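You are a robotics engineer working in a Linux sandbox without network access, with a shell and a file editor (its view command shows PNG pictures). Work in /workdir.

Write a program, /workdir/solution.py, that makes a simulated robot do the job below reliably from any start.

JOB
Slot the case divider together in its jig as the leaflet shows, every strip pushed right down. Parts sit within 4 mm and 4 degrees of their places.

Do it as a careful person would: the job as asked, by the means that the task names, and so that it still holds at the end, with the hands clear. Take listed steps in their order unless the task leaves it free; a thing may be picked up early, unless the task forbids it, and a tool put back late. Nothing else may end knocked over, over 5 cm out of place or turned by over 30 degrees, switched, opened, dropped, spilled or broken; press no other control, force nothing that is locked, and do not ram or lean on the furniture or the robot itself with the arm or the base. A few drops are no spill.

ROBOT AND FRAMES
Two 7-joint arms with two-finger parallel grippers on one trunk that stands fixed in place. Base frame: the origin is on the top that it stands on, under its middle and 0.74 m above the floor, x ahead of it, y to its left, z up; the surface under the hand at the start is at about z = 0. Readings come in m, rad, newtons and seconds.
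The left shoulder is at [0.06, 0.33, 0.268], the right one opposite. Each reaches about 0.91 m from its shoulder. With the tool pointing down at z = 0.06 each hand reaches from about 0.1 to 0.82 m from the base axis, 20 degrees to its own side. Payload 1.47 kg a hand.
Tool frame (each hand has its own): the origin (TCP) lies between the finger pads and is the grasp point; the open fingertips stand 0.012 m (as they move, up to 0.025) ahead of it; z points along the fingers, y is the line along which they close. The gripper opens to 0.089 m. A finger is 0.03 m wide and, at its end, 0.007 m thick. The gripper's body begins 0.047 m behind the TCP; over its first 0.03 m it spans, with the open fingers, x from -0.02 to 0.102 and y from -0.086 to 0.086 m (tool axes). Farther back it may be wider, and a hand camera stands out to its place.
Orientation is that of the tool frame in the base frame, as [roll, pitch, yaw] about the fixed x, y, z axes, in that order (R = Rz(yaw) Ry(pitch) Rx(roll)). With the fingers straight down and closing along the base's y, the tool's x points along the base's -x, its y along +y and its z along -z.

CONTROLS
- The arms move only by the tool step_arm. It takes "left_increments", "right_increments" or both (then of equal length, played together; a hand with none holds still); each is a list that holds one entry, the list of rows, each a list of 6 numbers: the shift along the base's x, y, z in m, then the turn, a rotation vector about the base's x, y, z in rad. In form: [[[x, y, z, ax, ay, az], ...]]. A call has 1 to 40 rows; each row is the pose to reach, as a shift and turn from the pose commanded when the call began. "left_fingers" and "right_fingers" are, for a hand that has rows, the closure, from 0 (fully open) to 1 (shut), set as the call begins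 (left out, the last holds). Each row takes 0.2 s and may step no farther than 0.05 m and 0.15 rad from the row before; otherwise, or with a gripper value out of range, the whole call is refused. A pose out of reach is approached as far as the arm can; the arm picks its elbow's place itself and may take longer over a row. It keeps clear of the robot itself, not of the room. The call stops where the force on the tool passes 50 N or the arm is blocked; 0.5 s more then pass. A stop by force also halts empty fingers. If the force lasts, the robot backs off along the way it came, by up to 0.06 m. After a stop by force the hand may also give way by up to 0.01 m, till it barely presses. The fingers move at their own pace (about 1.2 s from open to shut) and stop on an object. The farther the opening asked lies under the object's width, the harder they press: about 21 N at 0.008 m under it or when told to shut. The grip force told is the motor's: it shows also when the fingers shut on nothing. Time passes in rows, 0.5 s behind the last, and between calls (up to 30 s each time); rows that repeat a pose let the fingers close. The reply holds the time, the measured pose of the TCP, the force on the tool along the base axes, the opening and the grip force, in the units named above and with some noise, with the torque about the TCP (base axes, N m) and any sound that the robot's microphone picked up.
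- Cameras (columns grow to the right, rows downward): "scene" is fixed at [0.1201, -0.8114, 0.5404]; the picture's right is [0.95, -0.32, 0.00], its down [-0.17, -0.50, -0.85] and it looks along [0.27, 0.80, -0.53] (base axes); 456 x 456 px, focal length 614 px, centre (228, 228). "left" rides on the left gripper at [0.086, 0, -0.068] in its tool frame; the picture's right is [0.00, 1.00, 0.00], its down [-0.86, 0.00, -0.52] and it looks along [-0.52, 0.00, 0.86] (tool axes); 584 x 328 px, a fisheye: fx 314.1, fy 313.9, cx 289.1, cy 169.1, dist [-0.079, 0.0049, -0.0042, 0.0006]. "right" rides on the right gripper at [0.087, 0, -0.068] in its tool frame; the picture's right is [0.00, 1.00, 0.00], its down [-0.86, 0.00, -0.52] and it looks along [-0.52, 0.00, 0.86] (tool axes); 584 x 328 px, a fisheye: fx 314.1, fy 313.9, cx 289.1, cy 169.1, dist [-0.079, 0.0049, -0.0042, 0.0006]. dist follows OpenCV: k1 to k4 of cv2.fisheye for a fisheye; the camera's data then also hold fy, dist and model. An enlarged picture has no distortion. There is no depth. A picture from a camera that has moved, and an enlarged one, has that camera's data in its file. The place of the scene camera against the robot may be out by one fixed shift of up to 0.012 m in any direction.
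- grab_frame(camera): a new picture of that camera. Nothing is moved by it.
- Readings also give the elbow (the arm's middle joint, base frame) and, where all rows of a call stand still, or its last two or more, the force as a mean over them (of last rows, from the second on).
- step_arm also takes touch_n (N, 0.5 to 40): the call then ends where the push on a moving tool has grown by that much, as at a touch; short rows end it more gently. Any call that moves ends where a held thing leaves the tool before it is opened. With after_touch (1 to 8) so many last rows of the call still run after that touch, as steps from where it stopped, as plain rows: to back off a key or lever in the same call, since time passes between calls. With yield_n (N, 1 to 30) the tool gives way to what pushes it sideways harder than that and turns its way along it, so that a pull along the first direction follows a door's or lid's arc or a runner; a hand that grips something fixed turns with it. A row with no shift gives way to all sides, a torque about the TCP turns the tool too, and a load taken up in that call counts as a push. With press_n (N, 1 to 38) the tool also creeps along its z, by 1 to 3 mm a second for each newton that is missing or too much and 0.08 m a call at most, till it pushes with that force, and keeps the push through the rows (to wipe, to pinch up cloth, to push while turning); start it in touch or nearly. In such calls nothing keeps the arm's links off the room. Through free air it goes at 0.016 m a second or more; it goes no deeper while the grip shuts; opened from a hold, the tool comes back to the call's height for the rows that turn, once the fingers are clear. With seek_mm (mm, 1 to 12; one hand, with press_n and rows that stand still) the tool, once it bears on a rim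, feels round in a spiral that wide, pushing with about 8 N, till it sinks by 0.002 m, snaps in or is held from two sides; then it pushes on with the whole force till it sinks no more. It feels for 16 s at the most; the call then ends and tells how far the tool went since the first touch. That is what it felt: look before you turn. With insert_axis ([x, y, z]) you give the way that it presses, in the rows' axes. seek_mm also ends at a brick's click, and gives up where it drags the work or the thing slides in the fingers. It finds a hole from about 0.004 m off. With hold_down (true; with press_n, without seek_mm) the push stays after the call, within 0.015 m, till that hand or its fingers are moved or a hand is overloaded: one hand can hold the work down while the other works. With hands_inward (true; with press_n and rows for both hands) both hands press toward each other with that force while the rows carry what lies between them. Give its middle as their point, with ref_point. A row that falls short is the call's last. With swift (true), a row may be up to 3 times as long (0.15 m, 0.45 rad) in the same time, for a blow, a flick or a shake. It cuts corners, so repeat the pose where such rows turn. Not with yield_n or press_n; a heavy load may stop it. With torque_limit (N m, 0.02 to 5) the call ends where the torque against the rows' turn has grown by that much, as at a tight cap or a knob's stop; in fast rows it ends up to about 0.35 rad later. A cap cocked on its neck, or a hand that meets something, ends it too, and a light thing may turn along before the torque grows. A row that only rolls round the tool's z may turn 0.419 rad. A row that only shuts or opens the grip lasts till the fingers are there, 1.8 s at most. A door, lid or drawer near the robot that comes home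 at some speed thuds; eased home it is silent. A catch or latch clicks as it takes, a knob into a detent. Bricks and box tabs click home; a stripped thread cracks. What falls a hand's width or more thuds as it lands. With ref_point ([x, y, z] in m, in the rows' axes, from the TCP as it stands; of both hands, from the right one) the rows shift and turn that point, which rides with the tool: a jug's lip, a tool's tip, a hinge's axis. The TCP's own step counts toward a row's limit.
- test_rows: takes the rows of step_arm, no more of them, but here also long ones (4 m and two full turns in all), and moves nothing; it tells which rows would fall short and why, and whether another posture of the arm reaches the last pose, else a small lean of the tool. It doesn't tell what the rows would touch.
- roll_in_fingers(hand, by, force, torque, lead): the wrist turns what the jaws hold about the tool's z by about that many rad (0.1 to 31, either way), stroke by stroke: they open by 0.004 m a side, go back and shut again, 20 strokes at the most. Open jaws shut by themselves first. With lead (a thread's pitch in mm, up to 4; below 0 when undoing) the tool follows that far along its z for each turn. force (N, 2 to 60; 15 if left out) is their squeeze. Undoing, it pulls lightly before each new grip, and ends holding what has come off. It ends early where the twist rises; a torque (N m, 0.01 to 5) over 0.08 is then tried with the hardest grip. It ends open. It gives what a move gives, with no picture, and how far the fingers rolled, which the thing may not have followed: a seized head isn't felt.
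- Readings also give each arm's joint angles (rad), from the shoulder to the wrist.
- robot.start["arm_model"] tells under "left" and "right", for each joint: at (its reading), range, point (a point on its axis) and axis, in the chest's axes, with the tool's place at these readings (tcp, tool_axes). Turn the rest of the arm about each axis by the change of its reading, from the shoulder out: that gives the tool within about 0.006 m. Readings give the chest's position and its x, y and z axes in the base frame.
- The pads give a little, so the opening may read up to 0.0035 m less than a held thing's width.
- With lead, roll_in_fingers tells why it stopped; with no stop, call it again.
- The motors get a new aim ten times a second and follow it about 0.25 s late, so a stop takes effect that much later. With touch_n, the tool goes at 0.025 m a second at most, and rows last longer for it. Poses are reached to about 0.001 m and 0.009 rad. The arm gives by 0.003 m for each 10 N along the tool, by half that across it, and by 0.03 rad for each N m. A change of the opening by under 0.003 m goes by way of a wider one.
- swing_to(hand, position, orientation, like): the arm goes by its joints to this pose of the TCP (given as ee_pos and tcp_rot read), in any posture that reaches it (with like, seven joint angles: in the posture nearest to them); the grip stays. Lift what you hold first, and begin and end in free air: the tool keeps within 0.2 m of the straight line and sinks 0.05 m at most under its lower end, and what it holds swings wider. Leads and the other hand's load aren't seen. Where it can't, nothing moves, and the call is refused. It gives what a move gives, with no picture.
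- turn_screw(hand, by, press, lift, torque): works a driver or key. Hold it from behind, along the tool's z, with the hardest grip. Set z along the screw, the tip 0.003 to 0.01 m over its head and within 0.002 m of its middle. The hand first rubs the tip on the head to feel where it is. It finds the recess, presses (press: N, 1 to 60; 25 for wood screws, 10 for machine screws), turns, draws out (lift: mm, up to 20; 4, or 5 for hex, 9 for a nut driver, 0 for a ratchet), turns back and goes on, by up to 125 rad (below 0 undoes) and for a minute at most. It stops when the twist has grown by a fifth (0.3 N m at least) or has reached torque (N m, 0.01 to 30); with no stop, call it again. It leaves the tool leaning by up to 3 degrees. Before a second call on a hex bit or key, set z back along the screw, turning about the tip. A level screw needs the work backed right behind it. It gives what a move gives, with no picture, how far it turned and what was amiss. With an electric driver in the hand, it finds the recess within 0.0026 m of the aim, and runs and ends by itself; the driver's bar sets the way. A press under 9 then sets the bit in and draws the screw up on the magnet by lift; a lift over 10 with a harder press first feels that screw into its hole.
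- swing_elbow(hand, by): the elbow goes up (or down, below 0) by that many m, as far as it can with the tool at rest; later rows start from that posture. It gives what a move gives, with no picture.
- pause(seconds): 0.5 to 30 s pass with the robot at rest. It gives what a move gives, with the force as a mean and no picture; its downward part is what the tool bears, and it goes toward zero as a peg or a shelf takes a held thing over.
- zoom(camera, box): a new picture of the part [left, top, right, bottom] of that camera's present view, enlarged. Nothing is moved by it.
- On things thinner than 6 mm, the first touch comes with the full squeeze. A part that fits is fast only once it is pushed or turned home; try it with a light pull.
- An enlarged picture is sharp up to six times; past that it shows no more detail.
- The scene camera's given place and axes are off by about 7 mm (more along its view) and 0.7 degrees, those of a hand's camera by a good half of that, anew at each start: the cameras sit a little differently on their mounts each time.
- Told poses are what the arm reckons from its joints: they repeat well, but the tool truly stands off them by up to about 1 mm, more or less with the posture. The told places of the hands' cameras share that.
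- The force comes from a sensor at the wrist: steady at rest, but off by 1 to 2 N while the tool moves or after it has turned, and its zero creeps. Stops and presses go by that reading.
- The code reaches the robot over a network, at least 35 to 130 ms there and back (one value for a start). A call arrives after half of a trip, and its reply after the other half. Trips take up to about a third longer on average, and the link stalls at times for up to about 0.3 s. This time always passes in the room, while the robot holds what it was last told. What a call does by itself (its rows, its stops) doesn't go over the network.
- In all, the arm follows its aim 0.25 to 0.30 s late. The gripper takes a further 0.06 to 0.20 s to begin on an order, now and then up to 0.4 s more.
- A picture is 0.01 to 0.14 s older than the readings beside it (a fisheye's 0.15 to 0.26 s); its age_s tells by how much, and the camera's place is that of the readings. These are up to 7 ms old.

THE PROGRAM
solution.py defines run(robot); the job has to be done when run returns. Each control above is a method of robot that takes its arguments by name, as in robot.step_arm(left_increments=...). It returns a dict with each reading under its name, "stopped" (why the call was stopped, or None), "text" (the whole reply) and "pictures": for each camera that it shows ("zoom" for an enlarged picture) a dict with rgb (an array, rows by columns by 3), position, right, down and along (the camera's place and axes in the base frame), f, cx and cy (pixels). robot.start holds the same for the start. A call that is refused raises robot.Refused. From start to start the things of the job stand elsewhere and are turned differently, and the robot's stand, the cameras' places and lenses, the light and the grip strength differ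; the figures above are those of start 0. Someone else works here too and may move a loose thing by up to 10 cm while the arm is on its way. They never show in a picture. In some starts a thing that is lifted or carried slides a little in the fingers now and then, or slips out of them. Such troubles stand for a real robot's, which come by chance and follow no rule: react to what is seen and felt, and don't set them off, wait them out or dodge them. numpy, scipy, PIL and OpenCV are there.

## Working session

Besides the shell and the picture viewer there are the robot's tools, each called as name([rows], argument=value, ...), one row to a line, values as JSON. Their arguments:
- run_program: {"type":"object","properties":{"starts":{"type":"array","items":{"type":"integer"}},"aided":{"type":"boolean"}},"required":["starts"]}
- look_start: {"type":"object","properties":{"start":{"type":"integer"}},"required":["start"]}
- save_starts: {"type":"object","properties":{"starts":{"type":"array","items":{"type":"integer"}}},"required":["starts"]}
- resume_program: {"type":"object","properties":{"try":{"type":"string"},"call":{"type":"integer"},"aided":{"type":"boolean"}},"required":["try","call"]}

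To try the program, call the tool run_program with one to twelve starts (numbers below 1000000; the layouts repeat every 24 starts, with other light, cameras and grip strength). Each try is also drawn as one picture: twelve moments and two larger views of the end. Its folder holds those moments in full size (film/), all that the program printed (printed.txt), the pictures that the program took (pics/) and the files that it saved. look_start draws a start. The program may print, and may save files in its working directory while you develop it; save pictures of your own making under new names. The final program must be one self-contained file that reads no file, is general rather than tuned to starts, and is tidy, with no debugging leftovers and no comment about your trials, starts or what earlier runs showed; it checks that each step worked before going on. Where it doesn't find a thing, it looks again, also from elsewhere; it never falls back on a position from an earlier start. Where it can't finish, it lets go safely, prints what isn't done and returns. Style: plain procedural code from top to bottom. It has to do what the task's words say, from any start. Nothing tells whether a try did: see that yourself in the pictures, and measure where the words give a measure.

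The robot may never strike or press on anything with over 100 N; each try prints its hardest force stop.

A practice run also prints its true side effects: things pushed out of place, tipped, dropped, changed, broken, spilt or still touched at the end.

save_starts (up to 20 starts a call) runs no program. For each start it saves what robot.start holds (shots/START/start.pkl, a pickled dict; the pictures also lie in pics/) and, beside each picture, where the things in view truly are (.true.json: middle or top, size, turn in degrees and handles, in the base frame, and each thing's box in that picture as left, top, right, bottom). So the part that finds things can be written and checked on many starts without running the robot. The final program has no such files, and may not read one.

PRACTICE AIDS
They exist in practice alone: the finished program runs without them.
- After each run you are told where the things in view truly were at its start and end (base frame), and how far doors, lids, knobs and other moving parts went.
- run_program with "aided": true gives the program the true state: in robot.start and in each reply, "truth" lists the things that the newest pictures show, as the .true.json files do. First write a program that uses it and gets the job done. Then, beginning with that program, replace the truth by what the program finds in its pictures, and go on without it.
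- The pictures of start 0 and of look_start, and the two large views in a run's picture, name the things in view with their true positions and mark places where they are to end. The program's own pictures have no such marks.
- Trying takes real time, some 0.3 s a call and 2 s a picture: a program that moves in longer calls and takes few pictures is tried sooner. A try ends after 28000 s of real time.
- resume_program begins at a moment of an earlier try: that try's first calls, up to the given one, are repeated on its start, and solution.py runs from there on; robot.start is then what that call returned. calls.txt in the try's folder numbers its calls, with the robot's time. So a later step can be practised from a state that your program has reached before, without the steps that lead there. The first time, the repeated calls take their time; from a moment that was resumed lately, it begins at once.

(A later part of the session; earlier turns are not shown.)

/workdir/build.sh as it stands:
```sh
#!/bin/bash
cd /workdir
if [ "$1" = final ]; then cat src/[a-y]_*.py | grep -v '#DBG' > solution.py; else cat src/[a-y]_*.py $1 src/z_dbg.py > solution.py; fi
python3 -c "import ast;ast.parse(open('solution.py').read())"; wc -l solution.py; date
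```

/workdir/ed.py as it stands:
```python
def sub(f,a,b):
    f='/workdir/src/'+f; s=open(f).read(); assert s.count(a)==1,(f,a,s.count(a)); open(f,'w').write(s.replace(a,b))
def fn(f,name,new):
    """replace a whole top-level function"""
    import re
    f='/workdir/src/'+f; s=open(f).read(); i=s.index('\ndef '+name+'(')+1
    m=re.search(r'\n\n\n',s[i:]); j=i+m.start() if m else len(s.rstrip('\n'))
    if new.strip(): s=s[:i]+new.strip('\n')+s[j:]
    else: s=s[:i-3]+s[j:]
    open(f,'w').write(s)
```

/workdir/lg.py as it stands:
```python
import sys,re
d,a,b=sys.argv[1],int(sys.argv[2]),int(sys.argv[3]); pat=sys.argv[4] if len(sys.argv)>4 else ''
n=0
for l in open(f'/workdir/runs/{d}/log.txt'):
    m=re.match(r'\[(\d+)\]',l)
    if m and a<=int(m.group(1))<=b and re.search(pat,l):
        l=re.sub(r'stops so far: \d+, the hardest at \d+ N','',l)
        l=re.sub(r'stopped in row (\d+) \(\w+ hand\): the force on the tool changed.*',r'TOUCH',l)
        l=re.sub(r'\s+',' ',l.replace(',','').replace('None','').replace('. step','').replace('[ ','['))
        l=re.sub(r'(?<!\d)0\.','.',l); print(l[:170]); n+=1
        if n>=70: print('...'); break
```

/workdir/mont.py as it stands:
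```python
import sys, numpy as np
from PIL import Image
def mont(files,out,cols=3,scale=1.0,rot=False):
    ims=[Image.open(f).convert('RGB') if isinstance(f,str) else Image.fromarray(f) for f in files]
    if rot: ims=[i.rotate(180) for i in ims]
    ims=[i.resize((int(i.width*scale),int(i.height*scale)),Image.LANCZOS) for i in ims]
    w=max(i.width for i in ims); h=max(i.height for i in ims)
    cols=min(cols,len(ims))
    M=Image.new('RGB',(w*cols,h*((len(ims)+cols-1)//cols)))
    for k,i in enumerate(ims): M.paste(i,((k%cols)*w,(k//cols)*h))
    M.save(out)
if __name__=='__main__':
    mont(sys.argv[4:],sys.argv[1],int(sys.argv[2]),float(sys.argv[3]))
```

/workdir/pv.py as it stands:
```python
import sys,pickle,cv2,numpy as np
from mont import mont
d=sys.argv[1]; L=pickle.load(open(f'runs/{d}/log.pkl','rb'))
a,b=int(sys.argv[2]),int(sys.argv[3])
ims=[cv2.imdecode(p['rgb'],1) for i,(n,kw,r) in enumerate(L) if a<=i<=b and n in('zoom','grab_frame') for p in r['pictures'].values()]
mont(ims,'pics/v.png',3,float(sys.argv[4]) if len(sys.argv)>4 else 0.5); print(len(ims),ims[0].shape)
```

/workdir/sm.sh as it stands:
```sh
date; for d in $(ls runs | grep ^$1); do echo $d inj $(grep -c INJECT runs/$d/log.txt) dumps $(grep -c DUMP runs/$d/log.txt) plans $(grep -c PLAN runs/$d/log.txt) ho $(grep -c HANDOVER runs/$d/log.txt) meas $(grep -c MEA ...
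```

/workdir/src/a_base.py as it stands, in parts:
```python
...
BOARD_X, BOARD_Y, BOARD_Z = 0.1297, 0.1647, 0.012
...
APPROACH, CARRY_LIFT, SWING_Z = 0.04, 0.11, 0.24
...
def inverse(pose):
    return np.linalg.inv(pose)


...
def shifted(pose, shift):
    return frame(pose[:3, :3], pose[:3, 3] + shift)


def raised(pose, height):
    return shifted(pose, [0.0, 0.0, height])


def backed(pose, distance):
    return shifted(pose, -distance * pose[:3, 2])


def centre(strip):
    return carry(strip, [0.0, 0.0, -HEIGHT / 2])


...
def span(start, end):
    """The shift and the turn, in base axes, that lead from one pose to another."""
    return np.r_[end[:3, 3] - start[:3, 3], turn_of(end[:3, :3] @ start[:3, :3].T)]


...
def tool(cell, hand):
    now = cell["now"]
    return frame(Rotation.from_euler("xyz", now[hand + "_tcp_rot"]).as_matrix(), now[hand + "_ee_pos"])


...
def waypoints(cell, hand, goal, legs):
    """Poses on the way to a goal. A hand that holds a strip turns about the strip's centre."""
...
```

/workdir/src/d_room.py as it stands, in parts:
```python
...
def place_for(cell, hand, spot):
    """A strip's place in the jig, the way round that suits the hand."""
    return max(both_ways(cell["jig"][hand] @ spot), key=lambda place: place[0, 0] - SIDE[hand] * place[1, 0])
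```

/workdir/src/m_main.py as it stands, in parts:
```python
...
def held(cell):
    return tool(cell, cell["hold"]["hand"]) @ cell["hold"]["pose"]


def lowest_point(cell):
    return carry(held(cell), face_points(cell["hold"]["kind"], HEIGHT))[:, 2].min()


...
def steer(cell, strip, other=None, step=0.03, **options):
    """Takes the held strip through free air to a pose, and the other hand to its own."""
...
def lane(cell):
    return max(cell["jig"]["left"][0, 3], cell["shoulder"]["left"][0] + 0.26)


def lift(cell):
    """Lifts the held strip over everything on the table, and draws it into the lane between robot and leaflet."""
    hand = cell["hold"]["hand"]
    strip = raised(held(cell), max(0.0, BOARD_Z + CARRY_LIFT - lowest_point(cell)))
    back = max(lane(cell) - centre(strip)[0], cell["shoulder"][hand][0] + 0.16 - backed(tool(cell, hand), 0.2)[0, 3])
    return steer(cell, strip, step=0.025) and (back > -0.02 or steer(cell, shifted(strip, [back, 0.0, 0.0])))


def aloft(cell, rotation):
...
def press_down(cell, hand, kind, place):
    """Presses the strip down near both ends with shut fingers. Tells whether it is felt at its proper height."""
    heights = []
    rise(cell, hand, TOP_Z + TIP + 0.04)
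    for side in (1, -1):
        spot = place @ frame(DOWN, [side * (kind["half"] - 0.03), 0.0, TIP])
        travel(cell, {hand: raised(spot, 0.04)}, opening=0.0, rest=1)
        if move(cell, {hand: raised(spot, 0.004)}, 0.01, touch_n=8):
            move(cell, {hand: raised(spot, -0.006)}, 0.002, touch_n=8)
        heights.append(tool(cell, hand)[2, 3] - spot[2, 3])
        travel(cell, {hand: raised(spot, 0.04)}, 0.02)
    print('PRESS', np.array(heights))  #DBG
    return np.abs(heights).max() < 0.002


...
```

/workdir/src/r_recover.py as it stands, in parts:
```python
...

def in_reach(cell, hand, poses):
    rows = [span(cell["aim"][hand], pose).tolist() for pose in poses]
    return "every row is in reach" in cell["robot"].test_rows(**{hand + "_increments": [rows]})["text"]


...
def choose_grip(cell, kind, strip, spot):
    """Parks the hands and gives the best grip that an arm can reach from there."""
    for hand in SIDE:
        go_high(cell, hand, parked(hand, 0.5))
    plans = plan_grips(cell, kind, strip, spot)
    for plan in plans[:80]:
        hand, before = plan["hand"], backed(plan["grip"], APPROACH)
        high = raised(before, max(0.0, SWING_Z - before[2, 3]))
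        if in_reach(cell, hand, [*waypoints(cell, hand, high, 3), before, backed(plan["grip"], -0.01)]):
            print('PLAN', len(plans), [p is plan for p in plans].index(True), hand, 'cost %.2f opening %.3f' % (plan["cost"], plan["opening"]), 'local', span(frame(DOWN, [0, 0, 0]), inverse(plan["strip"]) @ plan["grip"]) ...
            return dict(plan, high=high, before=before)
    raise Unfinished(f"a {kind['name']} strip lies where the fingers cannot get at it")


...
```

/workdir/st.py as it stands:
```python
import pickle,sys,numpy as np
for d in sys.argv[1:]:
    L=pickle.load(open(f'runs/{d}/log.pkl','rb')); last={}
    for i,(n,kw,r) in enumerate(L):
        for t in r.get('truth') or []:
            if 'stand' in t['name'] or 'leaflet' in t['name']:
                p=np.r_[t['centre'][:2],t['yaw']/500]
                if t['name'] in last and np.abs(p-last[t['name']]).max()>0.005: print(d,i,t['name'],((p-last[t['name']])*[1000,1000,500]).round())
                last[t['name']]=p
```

View /workdir/pics/v.png

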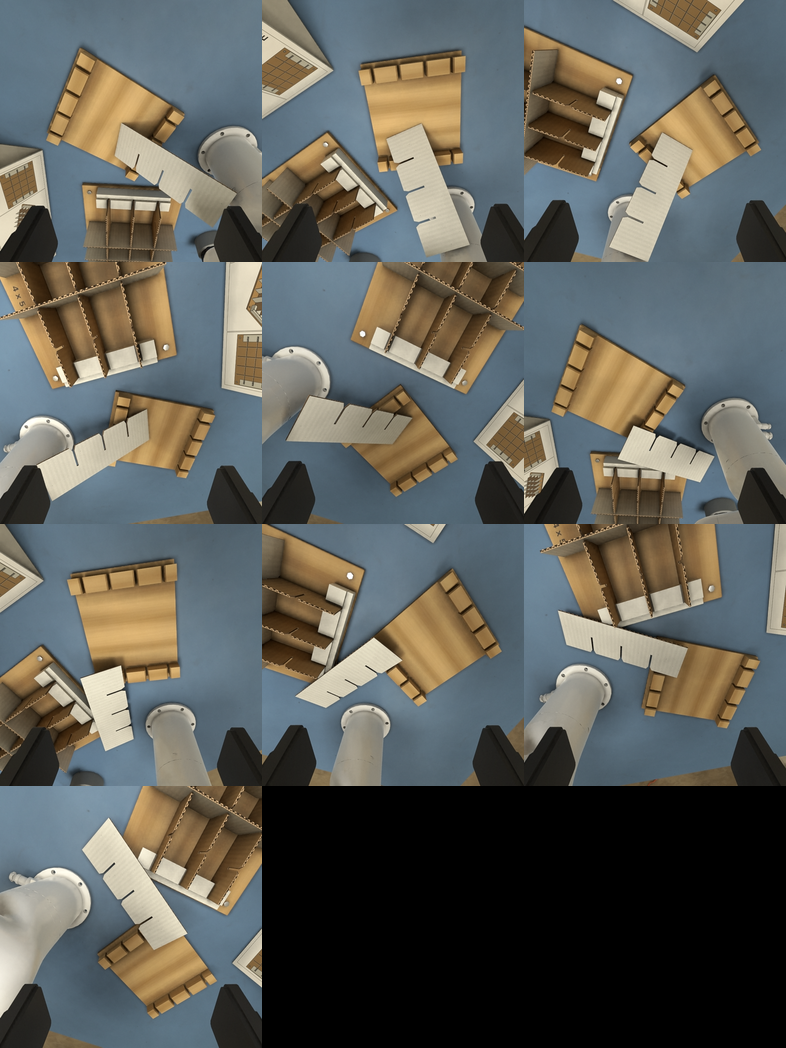

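```bash
cd /workdir && python3 - <<'EOF'
from ed import *
f='m_main.py'
fn(f,'lift','''def lift(cell):
    """Lifts the held strip over everything on the table, and takes it into the lane between robot and leaflet."""
    hand = cell["hold"]["hand"]
    strip = raised(held(cell), max(0.0, BOARD_Z + CARRY_LIFT - lowest_point(cell)))
    wrist = backed(tool(cell, hand), 0.2)
    ahead = max(lane(cell) - centre(strip)[0], cell["shoulder"][hand][0] + 0.16 - wrist[0, 3])
    return steer(cell, strip, step=0.025) and (abs(ahead) < 0.02 or steer(cell, shifted(strip, [ahead, 0.0, 0.0])))
''')
sub(f,'raised(spot, -0.006)','raised(spot, -0.007)')
sub(f,'return np.abs(heights).max() < 0.002','return all(-0.004 < height < 0.0025 for height in heights)')
EOF
(echo; echo 'SEED, WHICH, COUNT = 5, [0,1,2,3,4,5,6], 5'; cat drop.py) > d1.py; ./build.sh d1.py
```

```text
1409 solution.py
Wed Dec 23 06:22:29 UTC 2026
```

run_program(starts=[87,88,89,90,91,92,93,94,95,103], aided=true)

```text
start 87: the program ran to its end; ended at 1180 s after 534 calls; force stops 0; side effects: none; picture: runs/040_start87/film.png
truly, at the start (base frame, m): long divider strip middle [0.284, 0.31, 0.052], turned 11.0 degrees; long divider strip middle [0.292, 0.266, 0.052], turned 11.0 degrees; long divider strip middle [0.301, 0.222, 0.052], turned 11.0 degrees; short divider strip middle [0.38, -0.273, 0.052], turned 6.0 degrees; short divider strip middle [0.384, -0.318, 0.052], turned 6.0 degrees; short divider strip middle [0.389, -0.363, 0.052], turned 6.0 degrees; short divider strip middle [0.393, -0.407, 0.052], turned 6.0 degrees; long strip stand middle [0.292, 0.266, 0.018], turned -79.0 degrees; short strip stand middle [0.386, -0.34, 0.018], turned -84.0 degrees; leaflet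 middle [0.686, -0.035, 0.133], turned -82.0 degrees
truly, at the end (base frame, m): long divider strip middle [0.3, -0.051, 0.052], turned -90.0 degrees; long divider strip middle [0.36, -0.051, 0.052], turned 90.0 degrees; long divider strip middle [0.42, -0.051, 0.052], turned 90.0 degrees; short divider strip middle [0.36, 0.039, 0.052], turned 0.0 degrees; short divider strip middle [0.36, -0.021, 0.052], turned 0.0 degrees; short divider strip middle [0.36, -0.081, 0.052], turned 0.0 degrees; short divider strip middle [0.361, -0.141, 0.052], turned 0.0 degrees; short strip stand middle [0.387, -0.348, 0.018], turned -82.0 degrees; long strip stand middle [0.293, 0.275, 0.018], turned -81.0 degrees
Done: all strips are slotted in and pressed down.

start 88: the program ran to its end; ended at 1272 s after 575 calls; force stops 0; side effects: none; picture: runs/040_start88/film.png
truly, at the start (base frame, m): long divider strip middle [0.366, 0.271, 0.052], turned -19.0 degrees; long divider strip middle [0.351, 0.228, 0.052], turned -19.0 degrees; long divider strip middle [0.336, 0.186, 0.052], turned -19.0 degrees; short divider strip middle [0.36, -0.261, 0.052], turned 5.0 degrees; short divider strip middle [0.364, -0.306, 0.052], turned 5.0 degrees; short divider strip middle [0.368, -0.35, 0.052], turned 5.0 degrees; short divider strip middle [0.372, -0.395, 0.052], turned 5.0 degrees; short strip stand middle [0.366, -0.328, 0.018], turned -85.0 degrees; leaflet middle [0.607, -0.063, 0.133], turned -87.0 degrees; long strip stand middle [0.351, 0.228, 0.018], turned -109.0 degrees
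truly, at the end (base frame, m): long divider strip middle [0.2, -0.051, 0.052], turned -90.0 degrees; long divider strip middle [0.26, -0.051, 0.052], turned -90.0 degrees; long divider strip middle [0.32, -0.051, 0.052], turned 90.0 degrees; short divider strip middle [0.26, 0.039, 0.052], turned 0.0 degrees; short divider strip middle [0.26, -0.021, 0.052], turned 0.0 degrees; short divider strip middle [0.26, -0.08, 0.052], turned 0.0 degrees; short divider strip middle [0.259, -0.14, 0.052], turned 0.0 degrees; short strip stand middle [0.366, -0.325, 0.018], turned -85.0 degrees; long strip stand middle [0.351, 0.229, 0.018], turned -109.0 degrees
Done: all strips are slotted in and pressed down.

start 89: the program ran to its end; ended at 910 s after 428 calls; force stops 0; side effects: none; picture: runs/040_start89/film.png
truly, at the start (base frame, m): long divider strip middle [0.429, 0.293, 0.052], turned -25.0 degrees; long divider strip middle [0.41, 0.252, 0.052], turned -25.0 degrees; long divider strip middle [0.391, 0.211, 0.052], turned -25.0 degrees; short divider strip middle [0.437, -0.302, 0.052], turned 9.0 degrees; short divider strip middle [0.445, -0.346, 0.052], turned 9.0 degrees; short divider strip middle [0.452, -0.391, 0.052], turned 9.0 degrees; short divider strip middle [0.459, -0.435, 0.052], turned 9.0 degrees; long strip stand middle [0.41, 0.252, 0.018], turned -115.0 degrees; short strip stand middle [0.448, -0.368, 0.018], turned -81.0 degrees; leaflet middle [0.698, -0.068, 0.133], turned -90.0 degrees
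truly, at the end (base frame, m): long divider strip middle [0.3, -0.049, 0.052], turned -90.0 degrees; long divider strip middle [0.36, -0.049, 0.052], turned 90.0 degrees; long divider strip middle [0.42, -0.049, 0.052], turned -90.0 degrees; short divider strip middle [0.36, 0.04, 0.052], turned 0.0 degrees; short divider strip middle [0.36, -0.02, 0.052], turned 0.0 degrees; short divider strip middle [0.36, -0.08, 0.052], turned 0.0 degrees; short divider strip middle [0.36, -0.14, 0.052], turned 0.0 degrees; short strip stand middle [0.448, -0.366, 0.018], turned -80.0 degrees; long strip stand middle [0.41, 0.252, 0.018], turned -115.0 degrees
Done: all strips are slotted in and pressed down.

start 90: the program ran to its end; ended at 1190 s after 525 calls; force stops 0; side effects: none; picture: runs/040_start90/film.png
truly, at the start (base frame, m): long divider strip middle [0.378, 0.298, 0.052], turned 10.0 degrees; long divider strip middle [0.386, 0.254, 0.052], turned 10.0 degrees; long divider strip middle [0.394, 0.21, 0.052], turned 10.0 degrees; short divider strip middle [0.33, -0.276, 0.052], turned 1.0 degrees; short divider strip middle [0.33, -0.321, 0.052], turned 1.0 degrees; short divider strip middle [0.331, -0.366, 0.052], turned 1.0 degrees; short divider strip middle [0.331, -0.411, 0.052], turned 1.0 degrees; leaflet middle [0.569, -0.064, 0.133], turned -91.0 degrees; short strip stand middle [0.331, -0.344, 0.018], turned -89.0 degrees; long strip stand middle [0.386, 0.254, 0.018], turned -80.0 degrees
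truly, at the end (base frame, m): long divider strip middle [0.2, -0.051, 0.052], turned -90.0 degrees; long divider strip middle [0.26, -0.051, 0.052], turned 90.0 degrees; long divider strip middle [0.32, -0.051, 0.052], turned -90.0 degrees; short divider strip middle [0.26, 0.039, 0.052], turned 0.0 degrees; short divider strip middle [0.26, -0.021, 0.052], turned 0.0 degrees; short divider strip middle [0.26, -0.08, 0.052], turned 0.0 degrees; short divider strip middle [0.26, -0.14, 0.052], turned 0.0 degrees; short strip stand middle [0.331, -0.342, 0.018], turned -89.0 degrees; long strip stand middle [0.385, 0.257, 0.018], turned -80.0 degrees
Done: all strips are slotted in and pressed down.

start 91: the program ran to its end; ended at 961 s after 434 calls; force stops 0; side effects: none; picture: runs/040_start91/film.png
truly, at the start (base frame, m): long divider strip middle [0.424, 0.246, 0.052], turned 2.0 degrees; long divider strip middle [0.426, 0.201, 0.052], turned 2.0 degrees; long divider strip middle [0.428, 0.156, 0.052], turned 2.0 degrees; short divider strip middle [0.31, -0.269, 0.052], turned -1.0 degrees; short divider strip middle [0.31, -0.314, 0.052], turned -1.0 degrees; short divider strip middle [0.309, -0.359, 0.052], turned -1.0 degrees; short divider strip middle [0.308, -0.404, 0.052], turned -1.0 degrees; long strip stand middle [0.426, 0.201, 0.018], turned -88.0 degrees; short strip stand middle [0.309, -0.337, 0.018], turned -91.0 degrees; leaflet middle [0.678, -0.171, 0.133], turned -94.0 degrees
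truly, at the end (base frame, m): long divider strip middle [0.3, -0.05, 0.052], turned -90.0 degrees; long divider strip middle [0.36, -0.05, 0.052], turned -90.0 degrees; long divider strip middle [0.42, -0.05, 0.052], turned 90.0 degrees; short divider strip middle [0.36, 0.04, 0.052], turned 0.0 degrees; short divider strip middle [0.36, -0.02, 0.052], turned 0.0 degrees; short divider strip middle [0.36, -0.08, 0.052], turned 0.0 degrees; short divider strip middle [0.36, -0.14, 0.052], turned 0.0 degrees; short strip stand middle [0.309, -0.334, 0.018], turned -92.0 degrees; long strip stand middle [0.426, 0.202, 0.018], turned -87.0 degrees
Done: all strips are slotted in and pressed down.

start 92: the program ran to its end; ended at 922 s after 429 calls; force stops 0; side effects: none; picture: runs/040_start92/film.png
truly, at the start (base frame, m): long divider strip middle [0.452, 0.299, 0.052], turned 0.0 degrees; long divider strip middle [0.452, 0.254, 0.052], turned 0.0 degrees; long divider strip middle [0.452, 0.209, 0.052], turned 0.0 degrees; short divider strip middle [0.306, -0.322, 0.052], turned -2.0 degrees; short divider strip middle [0.304, -0.367, 0.052], turned -2.0 degrees; short divider strip middle [0.302, -0.412, 0.052], turned -2.0 degrees; short divider strip middle [0.301, -0.457, 0.052], turned -2.0 degrees; long strip stand middle [0.452, 0.254, 0.018], turned -90.0 degrees; short strip stand middle [0.303, -0.389, 0.018], turned -92.0 degrees; leaflet middle [0.648, -0.167, 0.133], turned -80.0 degrees
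truly, at the end (base frame, m): long divider strip middle [0.3, -0.05, 0.052], turned -90.0 degrees; long divider strip middle [0.36, -0.049, 0.052], turned -90.0 degrees; long divider strip middle [0.42, -0.049, 0.052], turned -90.0 degrees; short divider strip middle [0.36, 0.04, 0.052], turned 0.0 degrees; short divider strip middle [0.36, -0.02, 0.052], turned 0.0 degrees; short divider strip middle [0.36, -0.08, 0.052], turned 0.0 degrees; short divider strip middle [0.36, -0.14, 0.052], turned 0.0 degrees; short strip stand middle [0.303, -0.38, 0.018], turned -90.0 degrees; long strip stand middle [0.452, 0.255, 0.018], turned -89.0 degrees
Done: all strips are slotted in and pressed down.

start 93: the program ran to its end; ended at 890 s after 417 calls; force stops 0; side effects: none; picture: runs/040_start93/film.png
truly, at the start (base frame, m): long divider strip middle [0.395, 0.259, 0.052], turned -4.0 degrees; long divider strip middle [0.392, 0.214, 0.052], turned -4.0 degrees; long divider strip middle [0.389, 0.169, 0.052], turned -4.0 degrees; short divider strip middle [0.413, -0.258, 0.052], turned -2.0 degrees; short divider strip middle [0.412, -0.303, 0.052], turned -2.0 degrees; short divider strip middle [0.411, -0.348, 0.052], turned -2.0 degrees; short divider strip middle [0.409, -0.393, 0.052], turned -2.0 degrees; long strip stand middle [0.392, 0.214, 0.018], turned -94.0 degrees; short strip stand middle [0.411, -0.326, 0.018], turned -92.0 degrees; leaflet middle [0.701, -0.039, 0.133], turned -87.0 degrees
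truly, at the end (base frame, m): long divider strip middle [0.3, -0.05, 0.052], turned -90.0 degrees; long divider strip middle [0.36, -0.05, 0.052], turned -90.0 degrees; long divider strip middle [0.42, -0.051, 0.052], turned -90.0 degrees; short divider strip middle [0.36, 0.04, 0.052], turned 0.0 degrees; short divider strip middle [0.36, -0.02, 0.052], turned 0.0 degrees; short divider strip middle [0.36, -0.08, 0.052], turned 0.0 degrees; short divider strip middle [0.359, -0.14, 0.052], turned 0.0 degrees; short strip stand middle [0.411, -0.325, 0.018], turned -92.0 degrees; long strip stand middle [0.392, 0.215, 0.018], turned -94.0 degrees
Done: all strips are slotted in and pressed down.

start 94: the program ran to its end; ended at 1305 s after 587 calls; force stops 0; side effects: none; picture: runs/040_start94/film.png
truly, at the start (base frame, m): long divider strip middle [0.359, 0.282, 0.052], turned 13.0 degrees; long divider strip middle [0.369, 0.238, 0.052], turned 13.0 degrees; long divider strip middle [0.379, 0.194, 0.052], turned 13.0 degrees; short divider strip middle [0.391, -0.318, 0.052], turned -23.0 degrees; short divider strip middle [0.374, -0.36, 0.052], turned -23.0 degrees; short divider strip middle [0.357, -0.401, 0.052], turned -23.0 degrees; short divider strip middle [0.339, -0.443, 0.052], turned -23.0 degrees; leaflet middle [0.681, -0.035, 0.133], turned -88.0 degrees; short strip stand middle [0.365, -0.38, 0.018], turned -113.0 degrees; long strip stand middle [0.369, 0.238, 0.018], turned -77.0 degrees
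truly, at the end (base frame, m): long divider strip middle [0.3, -0.049, 0.052], turned -90.0 degrees; long divider strip middle [0.36, -0.05, 0.052], turned -90.0 degrees; long divider strip middle [0.42, -0.05, 0.052], turned 90.0 degrees; short divider strip middle [0.36, 0.04, 0.052], turned 0.0 degrees; short divider strip middle [0.36, -0.02, 0.052], turned 0.0 degrees; short divider strip middle [0.36, -0.08, 0.052], turned 0.0 degrees; short divider strip middle [0.36, -0.14, 0.052], turned 0.0 degrees; short strip stand middle [0.372, -0.366, 0.018], turned -113.0 degrees; long strip stand middle [0.368, 0.244, 0.018], turned -77.0 degrees
Done: all strips are slotted in and pressed down.

start 95: the program ran to its end; ended at 1229 s after 563 calls; force stops 0; side effects: none; picture: runs/040_start95/film.png
truly, at the start (base frame, m): long divider strip middle [0.277, 0.289, 0.052], turned 19.0 degrees; long divider strip middle [0.291, 0.246, 0.052], turned 19.0 degrees; long divider strip middle [0.306, 0.204, 0.052], turned 19.0 degrees; short divider strip middle [0.383, -0.327, 0.052], turned 18.0 degrees; short divider strip middle [0.397, -0.37, 0.052], turned 18.0 degrees; short divider strip middle [0.411, -0.412, 0.052], turned 18.0 degrees; short divider strip middle [0.425, -0.455, 0.052], turned 18.0 degrees; leaflet middle [0.694, 0.016, 0.133], turned -95.0 degrees; long strip stand middle [0.291, 0.246, 0.018], turned -71.0 degrees; short strip stand middle [0.404, -0.391, 0.018], turned -72.0 degrees
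truly, at the end (base frame, m): long divider strip middle [0.3, -0.049, 0.052], turned 90.0 degrees; long divider strip middle [0.36, -0.049, 0.052], turned 90.0 degrees; long divider strip middle [0.42, -0.049, 0.052], turned -90.0 degrees; short divider strip middle [0.36, 0.04, 0.052], turned 0.0 degrees; short divider strip middle [0.36, -0.02, 0.052], turned 0.0 degrees; short divider strip middle [0.36, -0.08, 0.052], turned 0.0 degrees; short divider strip middle [0.361, -0.14, 0.052], turned 0.0 degrees; short strip stand middle [0.404, -0.391, 0.018], turned -72.0 degrees; long strip stand middle [0.291, 0.248, 0.018], turned -70.0 degrees
Done: all strips are slotted in and pressed down.

start 103: the program ran to its end; ended at 1130 s after 521 calls; force stops 0; side effects: none; picture: runs/040_start103/film.png
truly, at the start (base frame, m): long divider strip middle [0.334, 0.307, 0.052], turned 16.0 degrees; long divider strip middle [0.346, 0.264, 0.052], turned 16.0 degrees; long divider strip middle [0.359, 0.221, 0.052], turned 16.0 degrees; short divider strip middle [0.343, -0.324, 0.052], turned -27.0 degrees; short divider strip middle [0.323, -0.364, 0.052], turned -27.0 degrees; short divider strip middle [0.302, -0.404, 0.052], turned -27.0 degrees; short divider strip middle [0.281, -0.444, 0.052], turned -27.0 degrees; short strip stand middle [0.312, -0.384, 0.018], turned -117.0 degrees; leaflet middle [0.584, -0.105, 0.133], turned -95.0 degrees; long strip stand middle [0.346, 0.264, 0.018], turned -74.0 degrees
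truly, at the end (base frame, m): long divider strip middle [0.2, -0.049, 0.052], turned 90.0 degrees; long divider strip middle [0.26, -0.049, 0.052], turned -90.0 degrees; long divider strip middle [0.32, -0.049, 0.052], turned -90.0 degrees; short divider strip middle [0.26, 0.04, 0.052], turned 0.0 degrees; short divider strip middle [0.26, -0.02, 0.052], turned 0.0 degrees; short divider strip middle [0.26, -0.079, 0.052], turned 0.0 degrees; short divider strip middle [0.26, -0.14, 0.052], turned 0.0 degrees; short strip stand middle [0.313, -0.383, 0.018], turned -117.0 degrees; long strip stand middle [0.346, 0.265, 0.018], turned -73.0 degrees
Done: all strips are slotted in and pressed down.
```

```bash
cd /workdir && bash sm.sh 040 | cut -c1-110 | grep -v 'the held th'; python3 st.py $(ls runs | grep ^040)
```

```text
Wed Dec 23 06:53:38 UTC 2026
040_start103 inj 7 dumps 8 plans 8 ho 4 meas 9
040_start87 inj 6 dumps 8 plans 8 ho 3 meas 7
040_start88 inj 6 dumps 9 plans 8 ho 4 meas 11
[233] l 531.3 [.199 -.1691 .1885] gap .003 left hand out of reach approached as far as the arm can: row 1 (row
[242] l 550.7 [.2007 -.17 .1897] gap .003 left hand out of reach approached as far as the arm can: row 1 (row 
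[253] l 576.4 [.1993 -.1701 .1693] gap .003 left hand out of reach approached as far as the arm can: row 5 (ro
[256] l 584.0 [.1994 -.1704 .1689] gap .02 left hand out of reach approached as far as the arm can: row 6 (row
040_start89 inj 7 dumps 7 plans 7 ho 0 meas 7
040_start90 inj 8 dumps 9 plans 9 ho 1 meas 7
040_start91 inj 6 dumps 6 plans 6 ho 1 meas 9
040_start92 inj 4 dumps 6 plans 6 ho 1 meas 7
[287] REFUSED swing_to it found no way there; nothing moved 
040_start93 inj 5 dumps 5 plans 5 ho 1 meas 8
040_start94 inj 9 dumps 9 plans 9 ho 3 meas 10
040_start95 inj 9 dumps 10 plans 10 ho 3 meas 7
040_start87 217 long strip stand [ 2.  6. -1.]
040_start87 438 short strip stand [ 1. -6.  2.]
040_start90 207 leaflet [44. 10. -2.]
040_start90 208 leaflet [-16.   0.   0.]
040_start94 560 short strip stand [ 6. 14.  0.]
```

```bash
cd /workdir && python3 lg.py 040_start90 196 212 | cut -c1-170; python3 lg.py 040_start88 212 290 'PLAN|LOOSE|MEAS|reach|HOME|PRESS|DUMP' | cut -c1-170; grep -h '^\[233\]\|^\[253\]' runs/040_start88/log.txt | cut -c100-300;  python3 pv.py 040_start90 190 202 0.45
```

```text
[197] . swin l 449.2 [.4323 -.0448 .3394] F [.0 .4 .2] T [-.05 -.01 -.01] gap .0888 
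[199] . swin l 451.0 [.354 -.1167 .3393] F [-.7 1.2 1.0] T [-.17 -.1 -.01] gap .0888 
[200] truth [.345 -.063 .079] .0 90 [.0 .158] mine-truth mm [-.7 -.2 .5] 
[200] LOOSE long [.3195 .0002 .04 ] 5 .52 [.3443 -.0632 .0795] [-.85 . .52] [-.01 -1. -.02] 
[201] . swin l 476.7 [.3404 .4993 .3601] F [-.1 -.1 -.1] T [.01 -.02 .0] gap .0888 
[202] . swin r 477.6 [.3398 -.4998 .3602] F [.1 .0 .1] T [-.05 -.05 .03] gap .0192 
[203] PLAN 672 0 right cost 2.34 opening .043 local [-.09 .004 -.013 -.6 -. -. ] lean [1.03 .34 . -.3 ] 
[204] r 483.9 [.2798 -.1232 .2393] F [-.2 .3 .1] T [-.05 -.01 -.01] gap .0432 
[205] r 488.2 [.2803 -.1235 .1478] F [.0 -.5 .2] T [.0 -.01 -.02] gap .0432 
[206] r 490.7 [.2687 -.0903 .1289] F [-.1 .2 .0] T [-.01 -.01 -.01] gap .0432 
[207] r 493.9 [.2771 -.0845 .1445] F [3.0 2.2 3.5] T [.38 -.08 -.2] gap .0032 
[208] r 496.8 [.2742 -.0848 .1821] F [.2 -.1 -.2] T [.0 .01 .03] gap .0028 
[209] r 498.6 [.2739 -.0855 .2619] F [.0 .0 -.1] T [.0 .0 -.01] gap .0028 
[210] r 499.5 [.2482 -.0853 .2609] F [.1 .0 .1] T [-.05 .0 .02] gap .0028 
[211] r 501.3 [.2481 -.0285 .3134] F [.0 -.2 -.4] T [.04 .02 -.02] gap .0028 
[212] r 505.4 [.2299 .0004 .2879] F [.2 -.6 -.2] T [.04 -.03 .04] gap .0028 
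[216] LOOSE long [.2737 .1211 .04 ] 5 .53 [.2732 .1224 .0361] [-1. .03 -. ] [-.02 -.5 .87] 
[219] PLAN 734 0 left cost .81 opening .029 local [.12 .002 -.012 -.3 . -. ] lean [.22 -.01 . -.03] 
[230] MEASURE .84 [.0018 . -.002 -. -.0067 -. ] 
[233] l 531.3 [.199 -.1691 .1885] F [.1 -.1 -.2] T [-.01 .01 .0] gap .003 left hand out of reach approached as far as the arm can: row 1 (row 1: the arm would meet the ot
[239] MEASURE .77 [-.002 . .0061 -. .0471 -. ] 
[242] l 550.7 [.2007 -.17 .1897] F [-.1 -.1 -.1] T [-.01 -.01 .0] gap .003 left hand out of reach approached as far as the arm can: row 1 (row 1: the arm would meet the o
[248] MEASURE .8 [.0002 . -.0008 -. -.0011 -. ] 
[252] HOME 3 0 .0266 [. .] 
[253] l 576.4 [.1993 -.1701 .1693] F [-.1 -.1 -.3] T [.0 -.01 -.01] gap .003 left hand out of reach approached as far as the arm can: row 5 (row 5: the arm would meet the
[255] DUMP long [.1996 -.0502 .0548] 
[256] l 584.0 [.1994 -.1704 .1689] F [-.2 -.1 .1] T [.01 -.04 .0] gap .02 left hand out of reach approached as far as the arm can: row 6 (row 6: the arm would meet the ot
[268] LOOSE long [.1996 -.0502 .04 ] 5 .43 [.1994 -.0486 .052 ] [. -1. .] [.03 . 1. ] 
[281] PRESS [-.0001 -.0004] 
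left hand out of reach, approached as far as the arm can: row 1 (row 1: the arm would meet the other arm; short by 0.009 m and 0.0 rad)
03 left hand out of reach, approached as far as the arm can: row 5 (row 5: the arm would meet the other arm; short by 0.013 m and 0.0 rad)
5 (584, 584, 3)
```

View /workdir/pics/v.png

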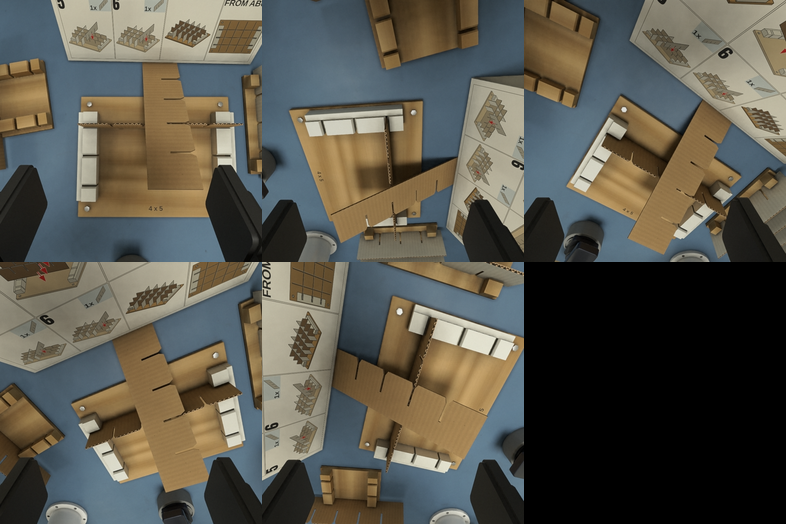

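```bash
cd /workdir && python3 - <<'EOF'
from ed import *
f='r_recover.py'
fn(f,'in_reach','''def in_reach(cell, hand, first, *others):
    rows = [span(cell["aim"][hand], pose).tolist() for pose in (*waypoints(cell, hand, first, 3), *others)]
    return "every row is in reach" in cell["robot"].test_rows(**{hand + "_increments": [rows]})["text"]
''')
sub(f,'''        if in_reach(cell, hand, [*waypoints(cell, hand, high, 3), before, backed(plan["grip"], -0.01)]):
''','''        if in_reach(cell, hand, high, before, backed(plan["grip"], -0.01)):
            home = place_for(cell, hand, spot) @ inverse(plan["pose"])
            ready = plan["ready"] and in_reach(cell, hand, raised(home, CARRY_LIFT + 0.02), home)
            print('READY', plan["ready"], ready)  #DBG
''')
sub(f,'return dict(plan, high=high, before=before)','return dict(plan, high=high, before=before, ready=ready)')
EOF
(echo; echo 'SEED, WHICH, COUNT = 6, [0,1,2,3,4,5,6], 5'; cat drop.py) > d1.py; ./build.sh d1.py
```

```text
1412 solution.py
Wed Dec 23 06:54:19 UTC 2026
```

run_program(starts=[96,97,98,99,100,112,114,127], aided=true)

```text
start 96: the program ran to its end; ended at 846 s after 404 calls; force stops 0; side effects: none; picture: runs/041_start96/film.png
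truly, at the start (base frame, m): long divider strip middle [0.422, 0.282, 0.052], turned 8.0 degrees; long divider strip middle [0.428, 0.238, 0.052], turned 8.0 degrees; long divider strip middle [0.434, 0.193, 0.052], turned 8.0 degrees; short divider strip middle [0.355, -0.266, 0.052], turned 2.0 degrees; short divider strip middle [0.357, -0.311, 0.052], turned 2.0 degrees; short divider strip middle [0.358, -0.356, 0.052], turned 2.0 degrees; short divider strip middle [0.36, -0.401, 0.052], turned 2.0 degrees; short strip stand middle [0.357, -0.333, 0.018], turned -88.0 degrees; long strip stand middle [0.428, 0.238, 0.018], turned -82.0 degrees; leaflet middle [0.66, -0.066, 0.133], turned -93.0 degrees
truly, at the end (base frame, m): long divider strip middle [0.3, -0.051, 0.052], turned -90.0 degrees; long divider strip middle [0.36, -0.051, 0.052], turned -90.0 degrees; long divider strip middle [0.42, -0.051, 0.052], turned -90.0 degrees; short divider strip middle [0.36, 0.039, 0.052], turned 0.0 degrees; short divider strip middle [0.36, -0.021, 0.052], turned 0.0 degrees; short divider strip middle [0.36, -0.081, 0.052], turned 0.0 degrees; short divider strip middle [0.36, -0.141, 0.052], turned 0.0 degrees; short strip stand middle [0.357, -0.343, 0.018], turned -88.0 degrees; long strip stand middle [0.427, 0.241, 0.018], turned -82.0 degrees
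Done: all strips are slotted in and pressed down.

start 97: the program ran to its end; ended at 1157 s after 517 calls; force stops 0; side effects: none; picture: runs/041_start97/film.png
truly, at the start (base frame, m): long divider strip middle [0.433, 0.306, 0.052], turned -8.0 degrees; long divider strip middle [0.426, 0.262, 0.052], turned -8.0 degrees; long divider strip middle [0.42, 0.217, 0.052], turned -8.0 degrees; short divider strip middle [0.444, -0.315, 0.052], turned 0.0 degrees; short divider strip middle [0.444, -0.36, 0.052], turned 0.0 degrees; short divider strip middle [0.443, -0.405, 0.052], turned 0.0 degrees; short divider strip middle [0.443, -0.45, 0.052], turned 0.0 degrees; short strip stand middle [0.443, -0.383, 0.018], turned -90.0 degrees; long strip stand middle [0.426, 0.262, 0.018], turned -98.0 degrees; leaflet middle [0.701, -0.03, 0.133], turned -86.0 degrees
truly, at the end (base frame, m): long divider strip middle [0.3, -0.05, 0.052], turned -90.0 degrees; long divider strip middle [0.36, -0.051, 0.052], turned -90.0 degrees; long divider strip middle [0.42, -0.051, 0.052], turned -90.0 degrees; short divider strip middle [0.36, 0.04, 0.052], turned 0.0 degrees; short divider strip middle [0.36, -0.02, 0.052], turned 0.0 degrees; short divider strip middle [0.36, -0.08, 0.052], turned 0.0 degrees; short divider strip middle [0.36, -0.14, 0.052], turned 0.0 degrees; short strip stand middle [0.443, -0.382, 0.018], turned -91.0 degrees; long strip stand middle [0.426, 0.264, 0.018], turned -98.0 degrees
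Done: all strips are slotted in and pressed down.

start 98: the program ran to its end; ended at 974 s after 456 calls; force stops 0; side effects: none; picture: runs/041_start98/film.png
truly, at the start (base frame, m): long divider strip middle [0.331, 0.294, 0.052], turned 0.0 degrees; long divider strip middle [0.33, 0.249, 0.052], turned 0.0 degrees; long divider strip middle [0.33, 0.204, 0.052], turned 0.0 degrees; short divider strip middle [0.422, -0.31, 0.052], turned -4.0 degrees; short divider strip middle [0.419, -0.355, 0.052], turned -4.0 degrees; short divider strip middle [0.417, -0.4, 0.052], turned -4.0 degrees; short divider strip middle [0.414, -0.445, 0.052], turned -4.0 degrees; leaflet middle [0.636, 0.003, 0.133], turned -86.0 degrees; long strip stand middle [0.33, 0.249, 0.018], turned -90.0 degrees; short strip stand middle [0.418, -0.377, 0.018], turned -94.0 degrees
truly, at the end (base frame, m): long divider strip middle [0.25, -0.049, 0.052], turned -90.0 degrees; long divider strip middle [0.31, -0.049, 0.052], turned -90.0 degrees; long divider strip middle [0.37, -0.049, 0.052], turned -90.0 degrees; short divider strip middle [0.31, 0.04, 0.052], turned 0.0 degrees; short divider strip middle [0.311, -0.02, 0.052], turned 0.0 degrees; short divider strip middle [0.311, -0.079, 0.052], turned 0.0 degrees; short divider strip middle [0.311, -0.139, 0.052], turned 0.0 degrees; short strip stand middle [0.42, -0.374, 0.018], turned -95.0 degrees; long strip stand middle [0.33, 0.25, 0.018], turned -90.0 degrees
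Done: all strips are slotted in and pressed down.

start 99: the program ran to its end; ended at 989 s after 446 calls; force stops 0; side effects: none; picture: runs/041_start99/film.png
truly, at the start (base frame, m): long divider strip middle [0.293, 0.304, 0.052], turned 9.0 degrees; long divider strip middle [0.3, 0.259, 0.052], turned 9.0 degrees; long divider strip middle [0.307, 0.215, 0.052], turned 9.0 degrees; short divider strip middle [0.367, -0.318, 0.052], turned -2.0 degrees; short divider strip middle [0.365, -0.363, 0.052], turned -2.0 degrees; short divider strip middle [0.364, -0.408, 0.052], turned -2.0 degrees; short divider strip middle [0.362, -0.453, 0.052], turned -2.0 degrees; short strip stand middle [0.364, -0.385, 0.018], turned -92.0 degrees; long strip stand middle [0.3, 0.259, 0.018], turned -81.0 degrees; leaflet middle [0.671, -0.141, 0.133], turned -94.0 degrees
truly, at the end (base frame, m): long divider strip middle [0.3, -0.049, 0.052], turned 90.0 degrees; long divider strip middle [0.36, -0.049, 0.052], turned -90.0 degrees; long divider strip middle [0.42, -0.049, 0.052], turned -90.0 degrees; short divider strip middle [0.36, 0.04, 0.052], turned 0.0 degrees; short divider strip middle [0.36, -0.02, 0.052], turned 0.0 degrees; short divider strip middle [0.36, -0.08, 0.052], turned 0.0 degrees; short divider strip middle [0.361, -0.14, 0.052], turned 0.0 degrees; short strip stand middle [0.364, -0.382, 0.018], turned -91.0 degrees; long strip stand middle [0.3, 0.265, 0.018], turned -83.0 degrees
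Done: all strips are slotted in and pressed down.

start 100: the program ran to its end; ended at 1077 s after 502 calls; force stops 0; side effects: none; picture: runs/041_start100/film.png
truly, at the start (base frame, m): long divider strip middle [0.409, 0.289, 0.052], turned 1.0 degrees; long divider strip middle [0.41, 0.244, 0.052], turned 1.0 degrees; long divider strip middle [0.411, 0.199, 0.052], turned 1.0 degrees; short divider strip middle [0.401, -0.274, 0.052], turned 11.0 degrees; short divider strip middle [0.409, -0.318, 0.052], turned 11.0 degrees; short divider strip middle [0.418, -0.362, 0.052], turned 11.0 degrees; short divider strip middle [0.427, -0.406, 0.052], turned 11.0 degrees; short strip stand middle [0.414, -0.34, 0.018], turned -79.0 degrees; long strip stand middle [0.41, 0.244, 0.018], turned -89.0 degrees; leaflet middle [0.679, -0.04, 0.133], turned -88.0 degrees
truly, at the end (base frame, m): long divider strip middle [0.3, -0.049, 0.052], turned 90.0 degrees; long divider strip middle [0.36, -0.049, 0.052], turned -90.0 degrees; long divider strip middle [0.42, -0.049, 0.052], turned 90.0 degrees; short divider strip middle [0.36, 0.04, 0.052], turned 0.0 degrees; short divider strip middle [0.36, -0.02, 0.052], turned 0.0 degrees; short divider strip middle [0.36, -0.08, 0.052], turned 0.0 degrees; short divider strip middle [0.36, -0.14, 0.052], turned 0.0 degrees; short strip stand middle [0.413, -0.337, 0.018], turned -79.0 degrees; long strip stand middle [0.41, 0.246, 0.018], turned -88.0 degrees
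Done: all strips are slotted in and pressed down.

start 112: the program ran to its end; ended at 1137 s after 514 calls; force stops 0; side effects: none; picture: runs/041_start112/film.png
truly, at the start (base frame, m): long divider strip middle [0.366, 0.271, 0.052], turned -19.0 degrees; long divider strip middle [0.351, 0.228, 0.052], turned -19.0 degrees; long divider strip middle [0.336, 0.186, 0.052], turned -19.0 degrees; short divider strip middle [0.36, -0.261, 0.052], turned 5.0 degrees; short divider strip middle [0.364, -0.306, 0.052], turned 5.0 degrees; short divider strip middle [0.368, -0.35, 0.052], turned 5.0 degrees; short divider strip middle [0.372, -0.395, 0.052], turned 5.0 degrees; leaflet middle [0.607, -0.063, 0.133], turned -87.0 degrees; short strip stand middle [0.366, -0.328, 0.018], turned -85.0 degrees; long strip stand middle [0.351, 0.228, 0.018], turned -109.0 degrees
truly, at the end (base frame, m): long divider strip middle [0.2, -0.051, 0.052], turned -90.0 degrees; long divider strip middle [0.26, -0.051, 0.052], turned 90.0 degrees; long divider strip middle [0.32, -0.05, 0.052], turned -90.0 degrees; short divider strip middle [0.26, 0.039, 0.052], turned 0.0 degrees; short divider strip middle [0.26, -0.02, 0.052], turned 0.0 degrees; short divider strip middle [0.26, -0.081, 0.052], turned 0.0 degrees; short divider strip middle [0.26, -0.141, 0.052], turned 0.0 degrees; short strip stand middle [0.366, -0.328, 0.018], turned -85.0 degrees; long strip stand middle [0.352, 0.231, 0.018], turned -109.0 degrees
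Done: all strips are slotted in and pressed down.

start 114: the program ran to its end; ended at 1930 s after 889 calls; force stops 0; side effects: none; picture: runs/041_start114/film.png
truly, at the start (base frame, m): long divider strip middle [0.378, 0.298, 0.052], turned 10.0 degrees; long divider strip middle [0.386, 0.254, 0.052], turned 10.0 degrees; long divider strip middle [0.394, 0.21, 0.052], turned 10.0 degrees; short divider strip middle [0.33, -0.276, 0.052], turned 1.0 degrees; short divider strip middle [0.33, -0.321, 0.052], turned 1.0 degrees; short divider strip middle [0.331, -0.366, 0.052], turned 1.0 degrees; short divider strip middle [0.331, -0.411, 0.052], turned 1.0 degrees; long strip stand middle [0.386, 0.254, 0.018], turned -80.0 degrees; leaflet middle [0.569, -0.064, 0.133], turned -91.0 degrees; short strip stand middle [0.331, -0.344, 0.018], turned -89.0 degrees
truly, at the end (base frame, m): long divider strip middle [0.2, -0.05, 0.052], turned -90.0 degrees; long divider strip middle [0.26, -0.051, 0.052], turned 90.0 degrees; long divider strip middle [0.32, -0.051, 0.052], turned -90.0 degrees; short divider strip middle [0.26, 0.039, 0.052], turned 0.0 degrees; short divider strip middle [0.261, -0.021, 0.052], turned 0.0 degrees; short divider strip middle [0.323, -0.079, 0.144], turned -1.0 degrees; short divider strip middle [0.269, -0.17, 0.144], turned 0.0 degrees; long strip stand middle [0.385, 0.256, 0.018], turned -80.0 degrees; short strip stand middle [0.269, -0.103, 0.11], turned -90.0 degrees
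Not done, with 5 of 7 strips put in: a short strip does not go into its place

start 127: the program ran to its end; ended at 1200 s after 544 calls; force stops 0; side effects: none; picture: runs/041_start127/film.png
truly, at the start (base frame, m): long divider strip middle [0.334, 0.307, 0.052], turned 16.0 degrees; long divider strip middle [0.347, 0.264, 0.052], turned 16.0 degrees; long divider strip middle [0.359, 0.221, 0.052], turned 16.0 degrees; short divider strip middle [0.343, -0.324, 0.052], turned -27.0 degrees; short divider strip middle [0.322, -0.364, 0.052], turned -27.0 degrees; short divider strip middle [0.302, -0.404, 0.052], turned -27.0 degrees; short divider strip middle [0.281, -0.444, 0.052], turned -27.0 degrees; long strip stand middle [0.347, 0.264, 0.018], turned -74.0 degrees; leaflet middle [0.584, -0.105, 0.133], turned -95.0 degrees; short strip stand middle [0.312, -0.384, 0.018], turned -117.0 degrees
truly, at the end (base frame, m): long divider strip middle [0.2, -0.049, 0.052], turned 90.0 degrees; long divider strip middle [0.26, -0.05, 0.052], turned 90.0 degrees; long divider strip middle [0.32, -0.05, 0.052], turned 90.0 degrees; short divider strip middle [0.26, 0.04, 0.052], turned 0.0 degrees; short divider strip middle [0.26, -0.02, 0.052], turned 0.0 degrees; short divider strip middle [0.26, -0.08, 0.052], turned 0.0 degrees; short divider strip middle [0.26, -0.14, 0.052], turned 0.0 degrees; short strip stand middle [0.313, -0.382, 0.018], turned -117.0 degrees; long strip stand middle [0.346, 0.266, 0.018], turned -74.0 degrees
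Done: all strips are slotted in and pressed down.
```

```bash
cd /workdir && bash sm.sh 041 | cut -c1-110 | grep -v 'the held th'; python3 st.py $(ls runs | grep ^041); grep -h READY runs/041*/log.txt | cut -d' ' -f2- | sort | uniq -c
```

```text
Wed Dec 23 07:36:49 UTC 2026
041_start100 inj 7 dumps 8 plans 8 ho 2 meas 8
041_start112 inj 8 dumps 8 plans 8 ho 3 meas 9
041_start114 inj 11 dumps 18 plans 18 ho 3 meas 29
041_start127 inj 6 dumps 7 plans 7 ho 3 meas 13
[237] l 532.8 [.2008 -.1722 .1863] gap .0029 left hand out of reach approached as far as the arm can: row 1 (r
[246] l 552.2 [.2008 -.1721 .1862] gap .0029 left hand out of reach approached as far as the arm can: row 1 (r
[255] l 571.1 [.2002 -.1717 .1902] gap .0029 left hand out of reach approached as far as the arm can: row 1 (r
[263] l 589.0 [.2037 -.1738 .1921] gap .0029 left hand out of reach approached as far as the arm can: row 2 (r
041_start96 inj 5 dumps 5 plans 5 ho 1 meas 8
041_start97 inj 7 dumps 9 plans 9 ho 2 meas 7
041_start98 inj 5 dumps 7 plans 7 ho 1 meas 7
041_start99 inj 5 dumps 7 plans 7 ho 2 meas 8
041_start114 509 short strip stand [-59. 241.   0.]
041_start114 848 short strip stand [-8.  0.  0.]
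041_start96 215 short strip stand [ 1. -6.  0.]
     30 READY False False
     39 READY True True
```

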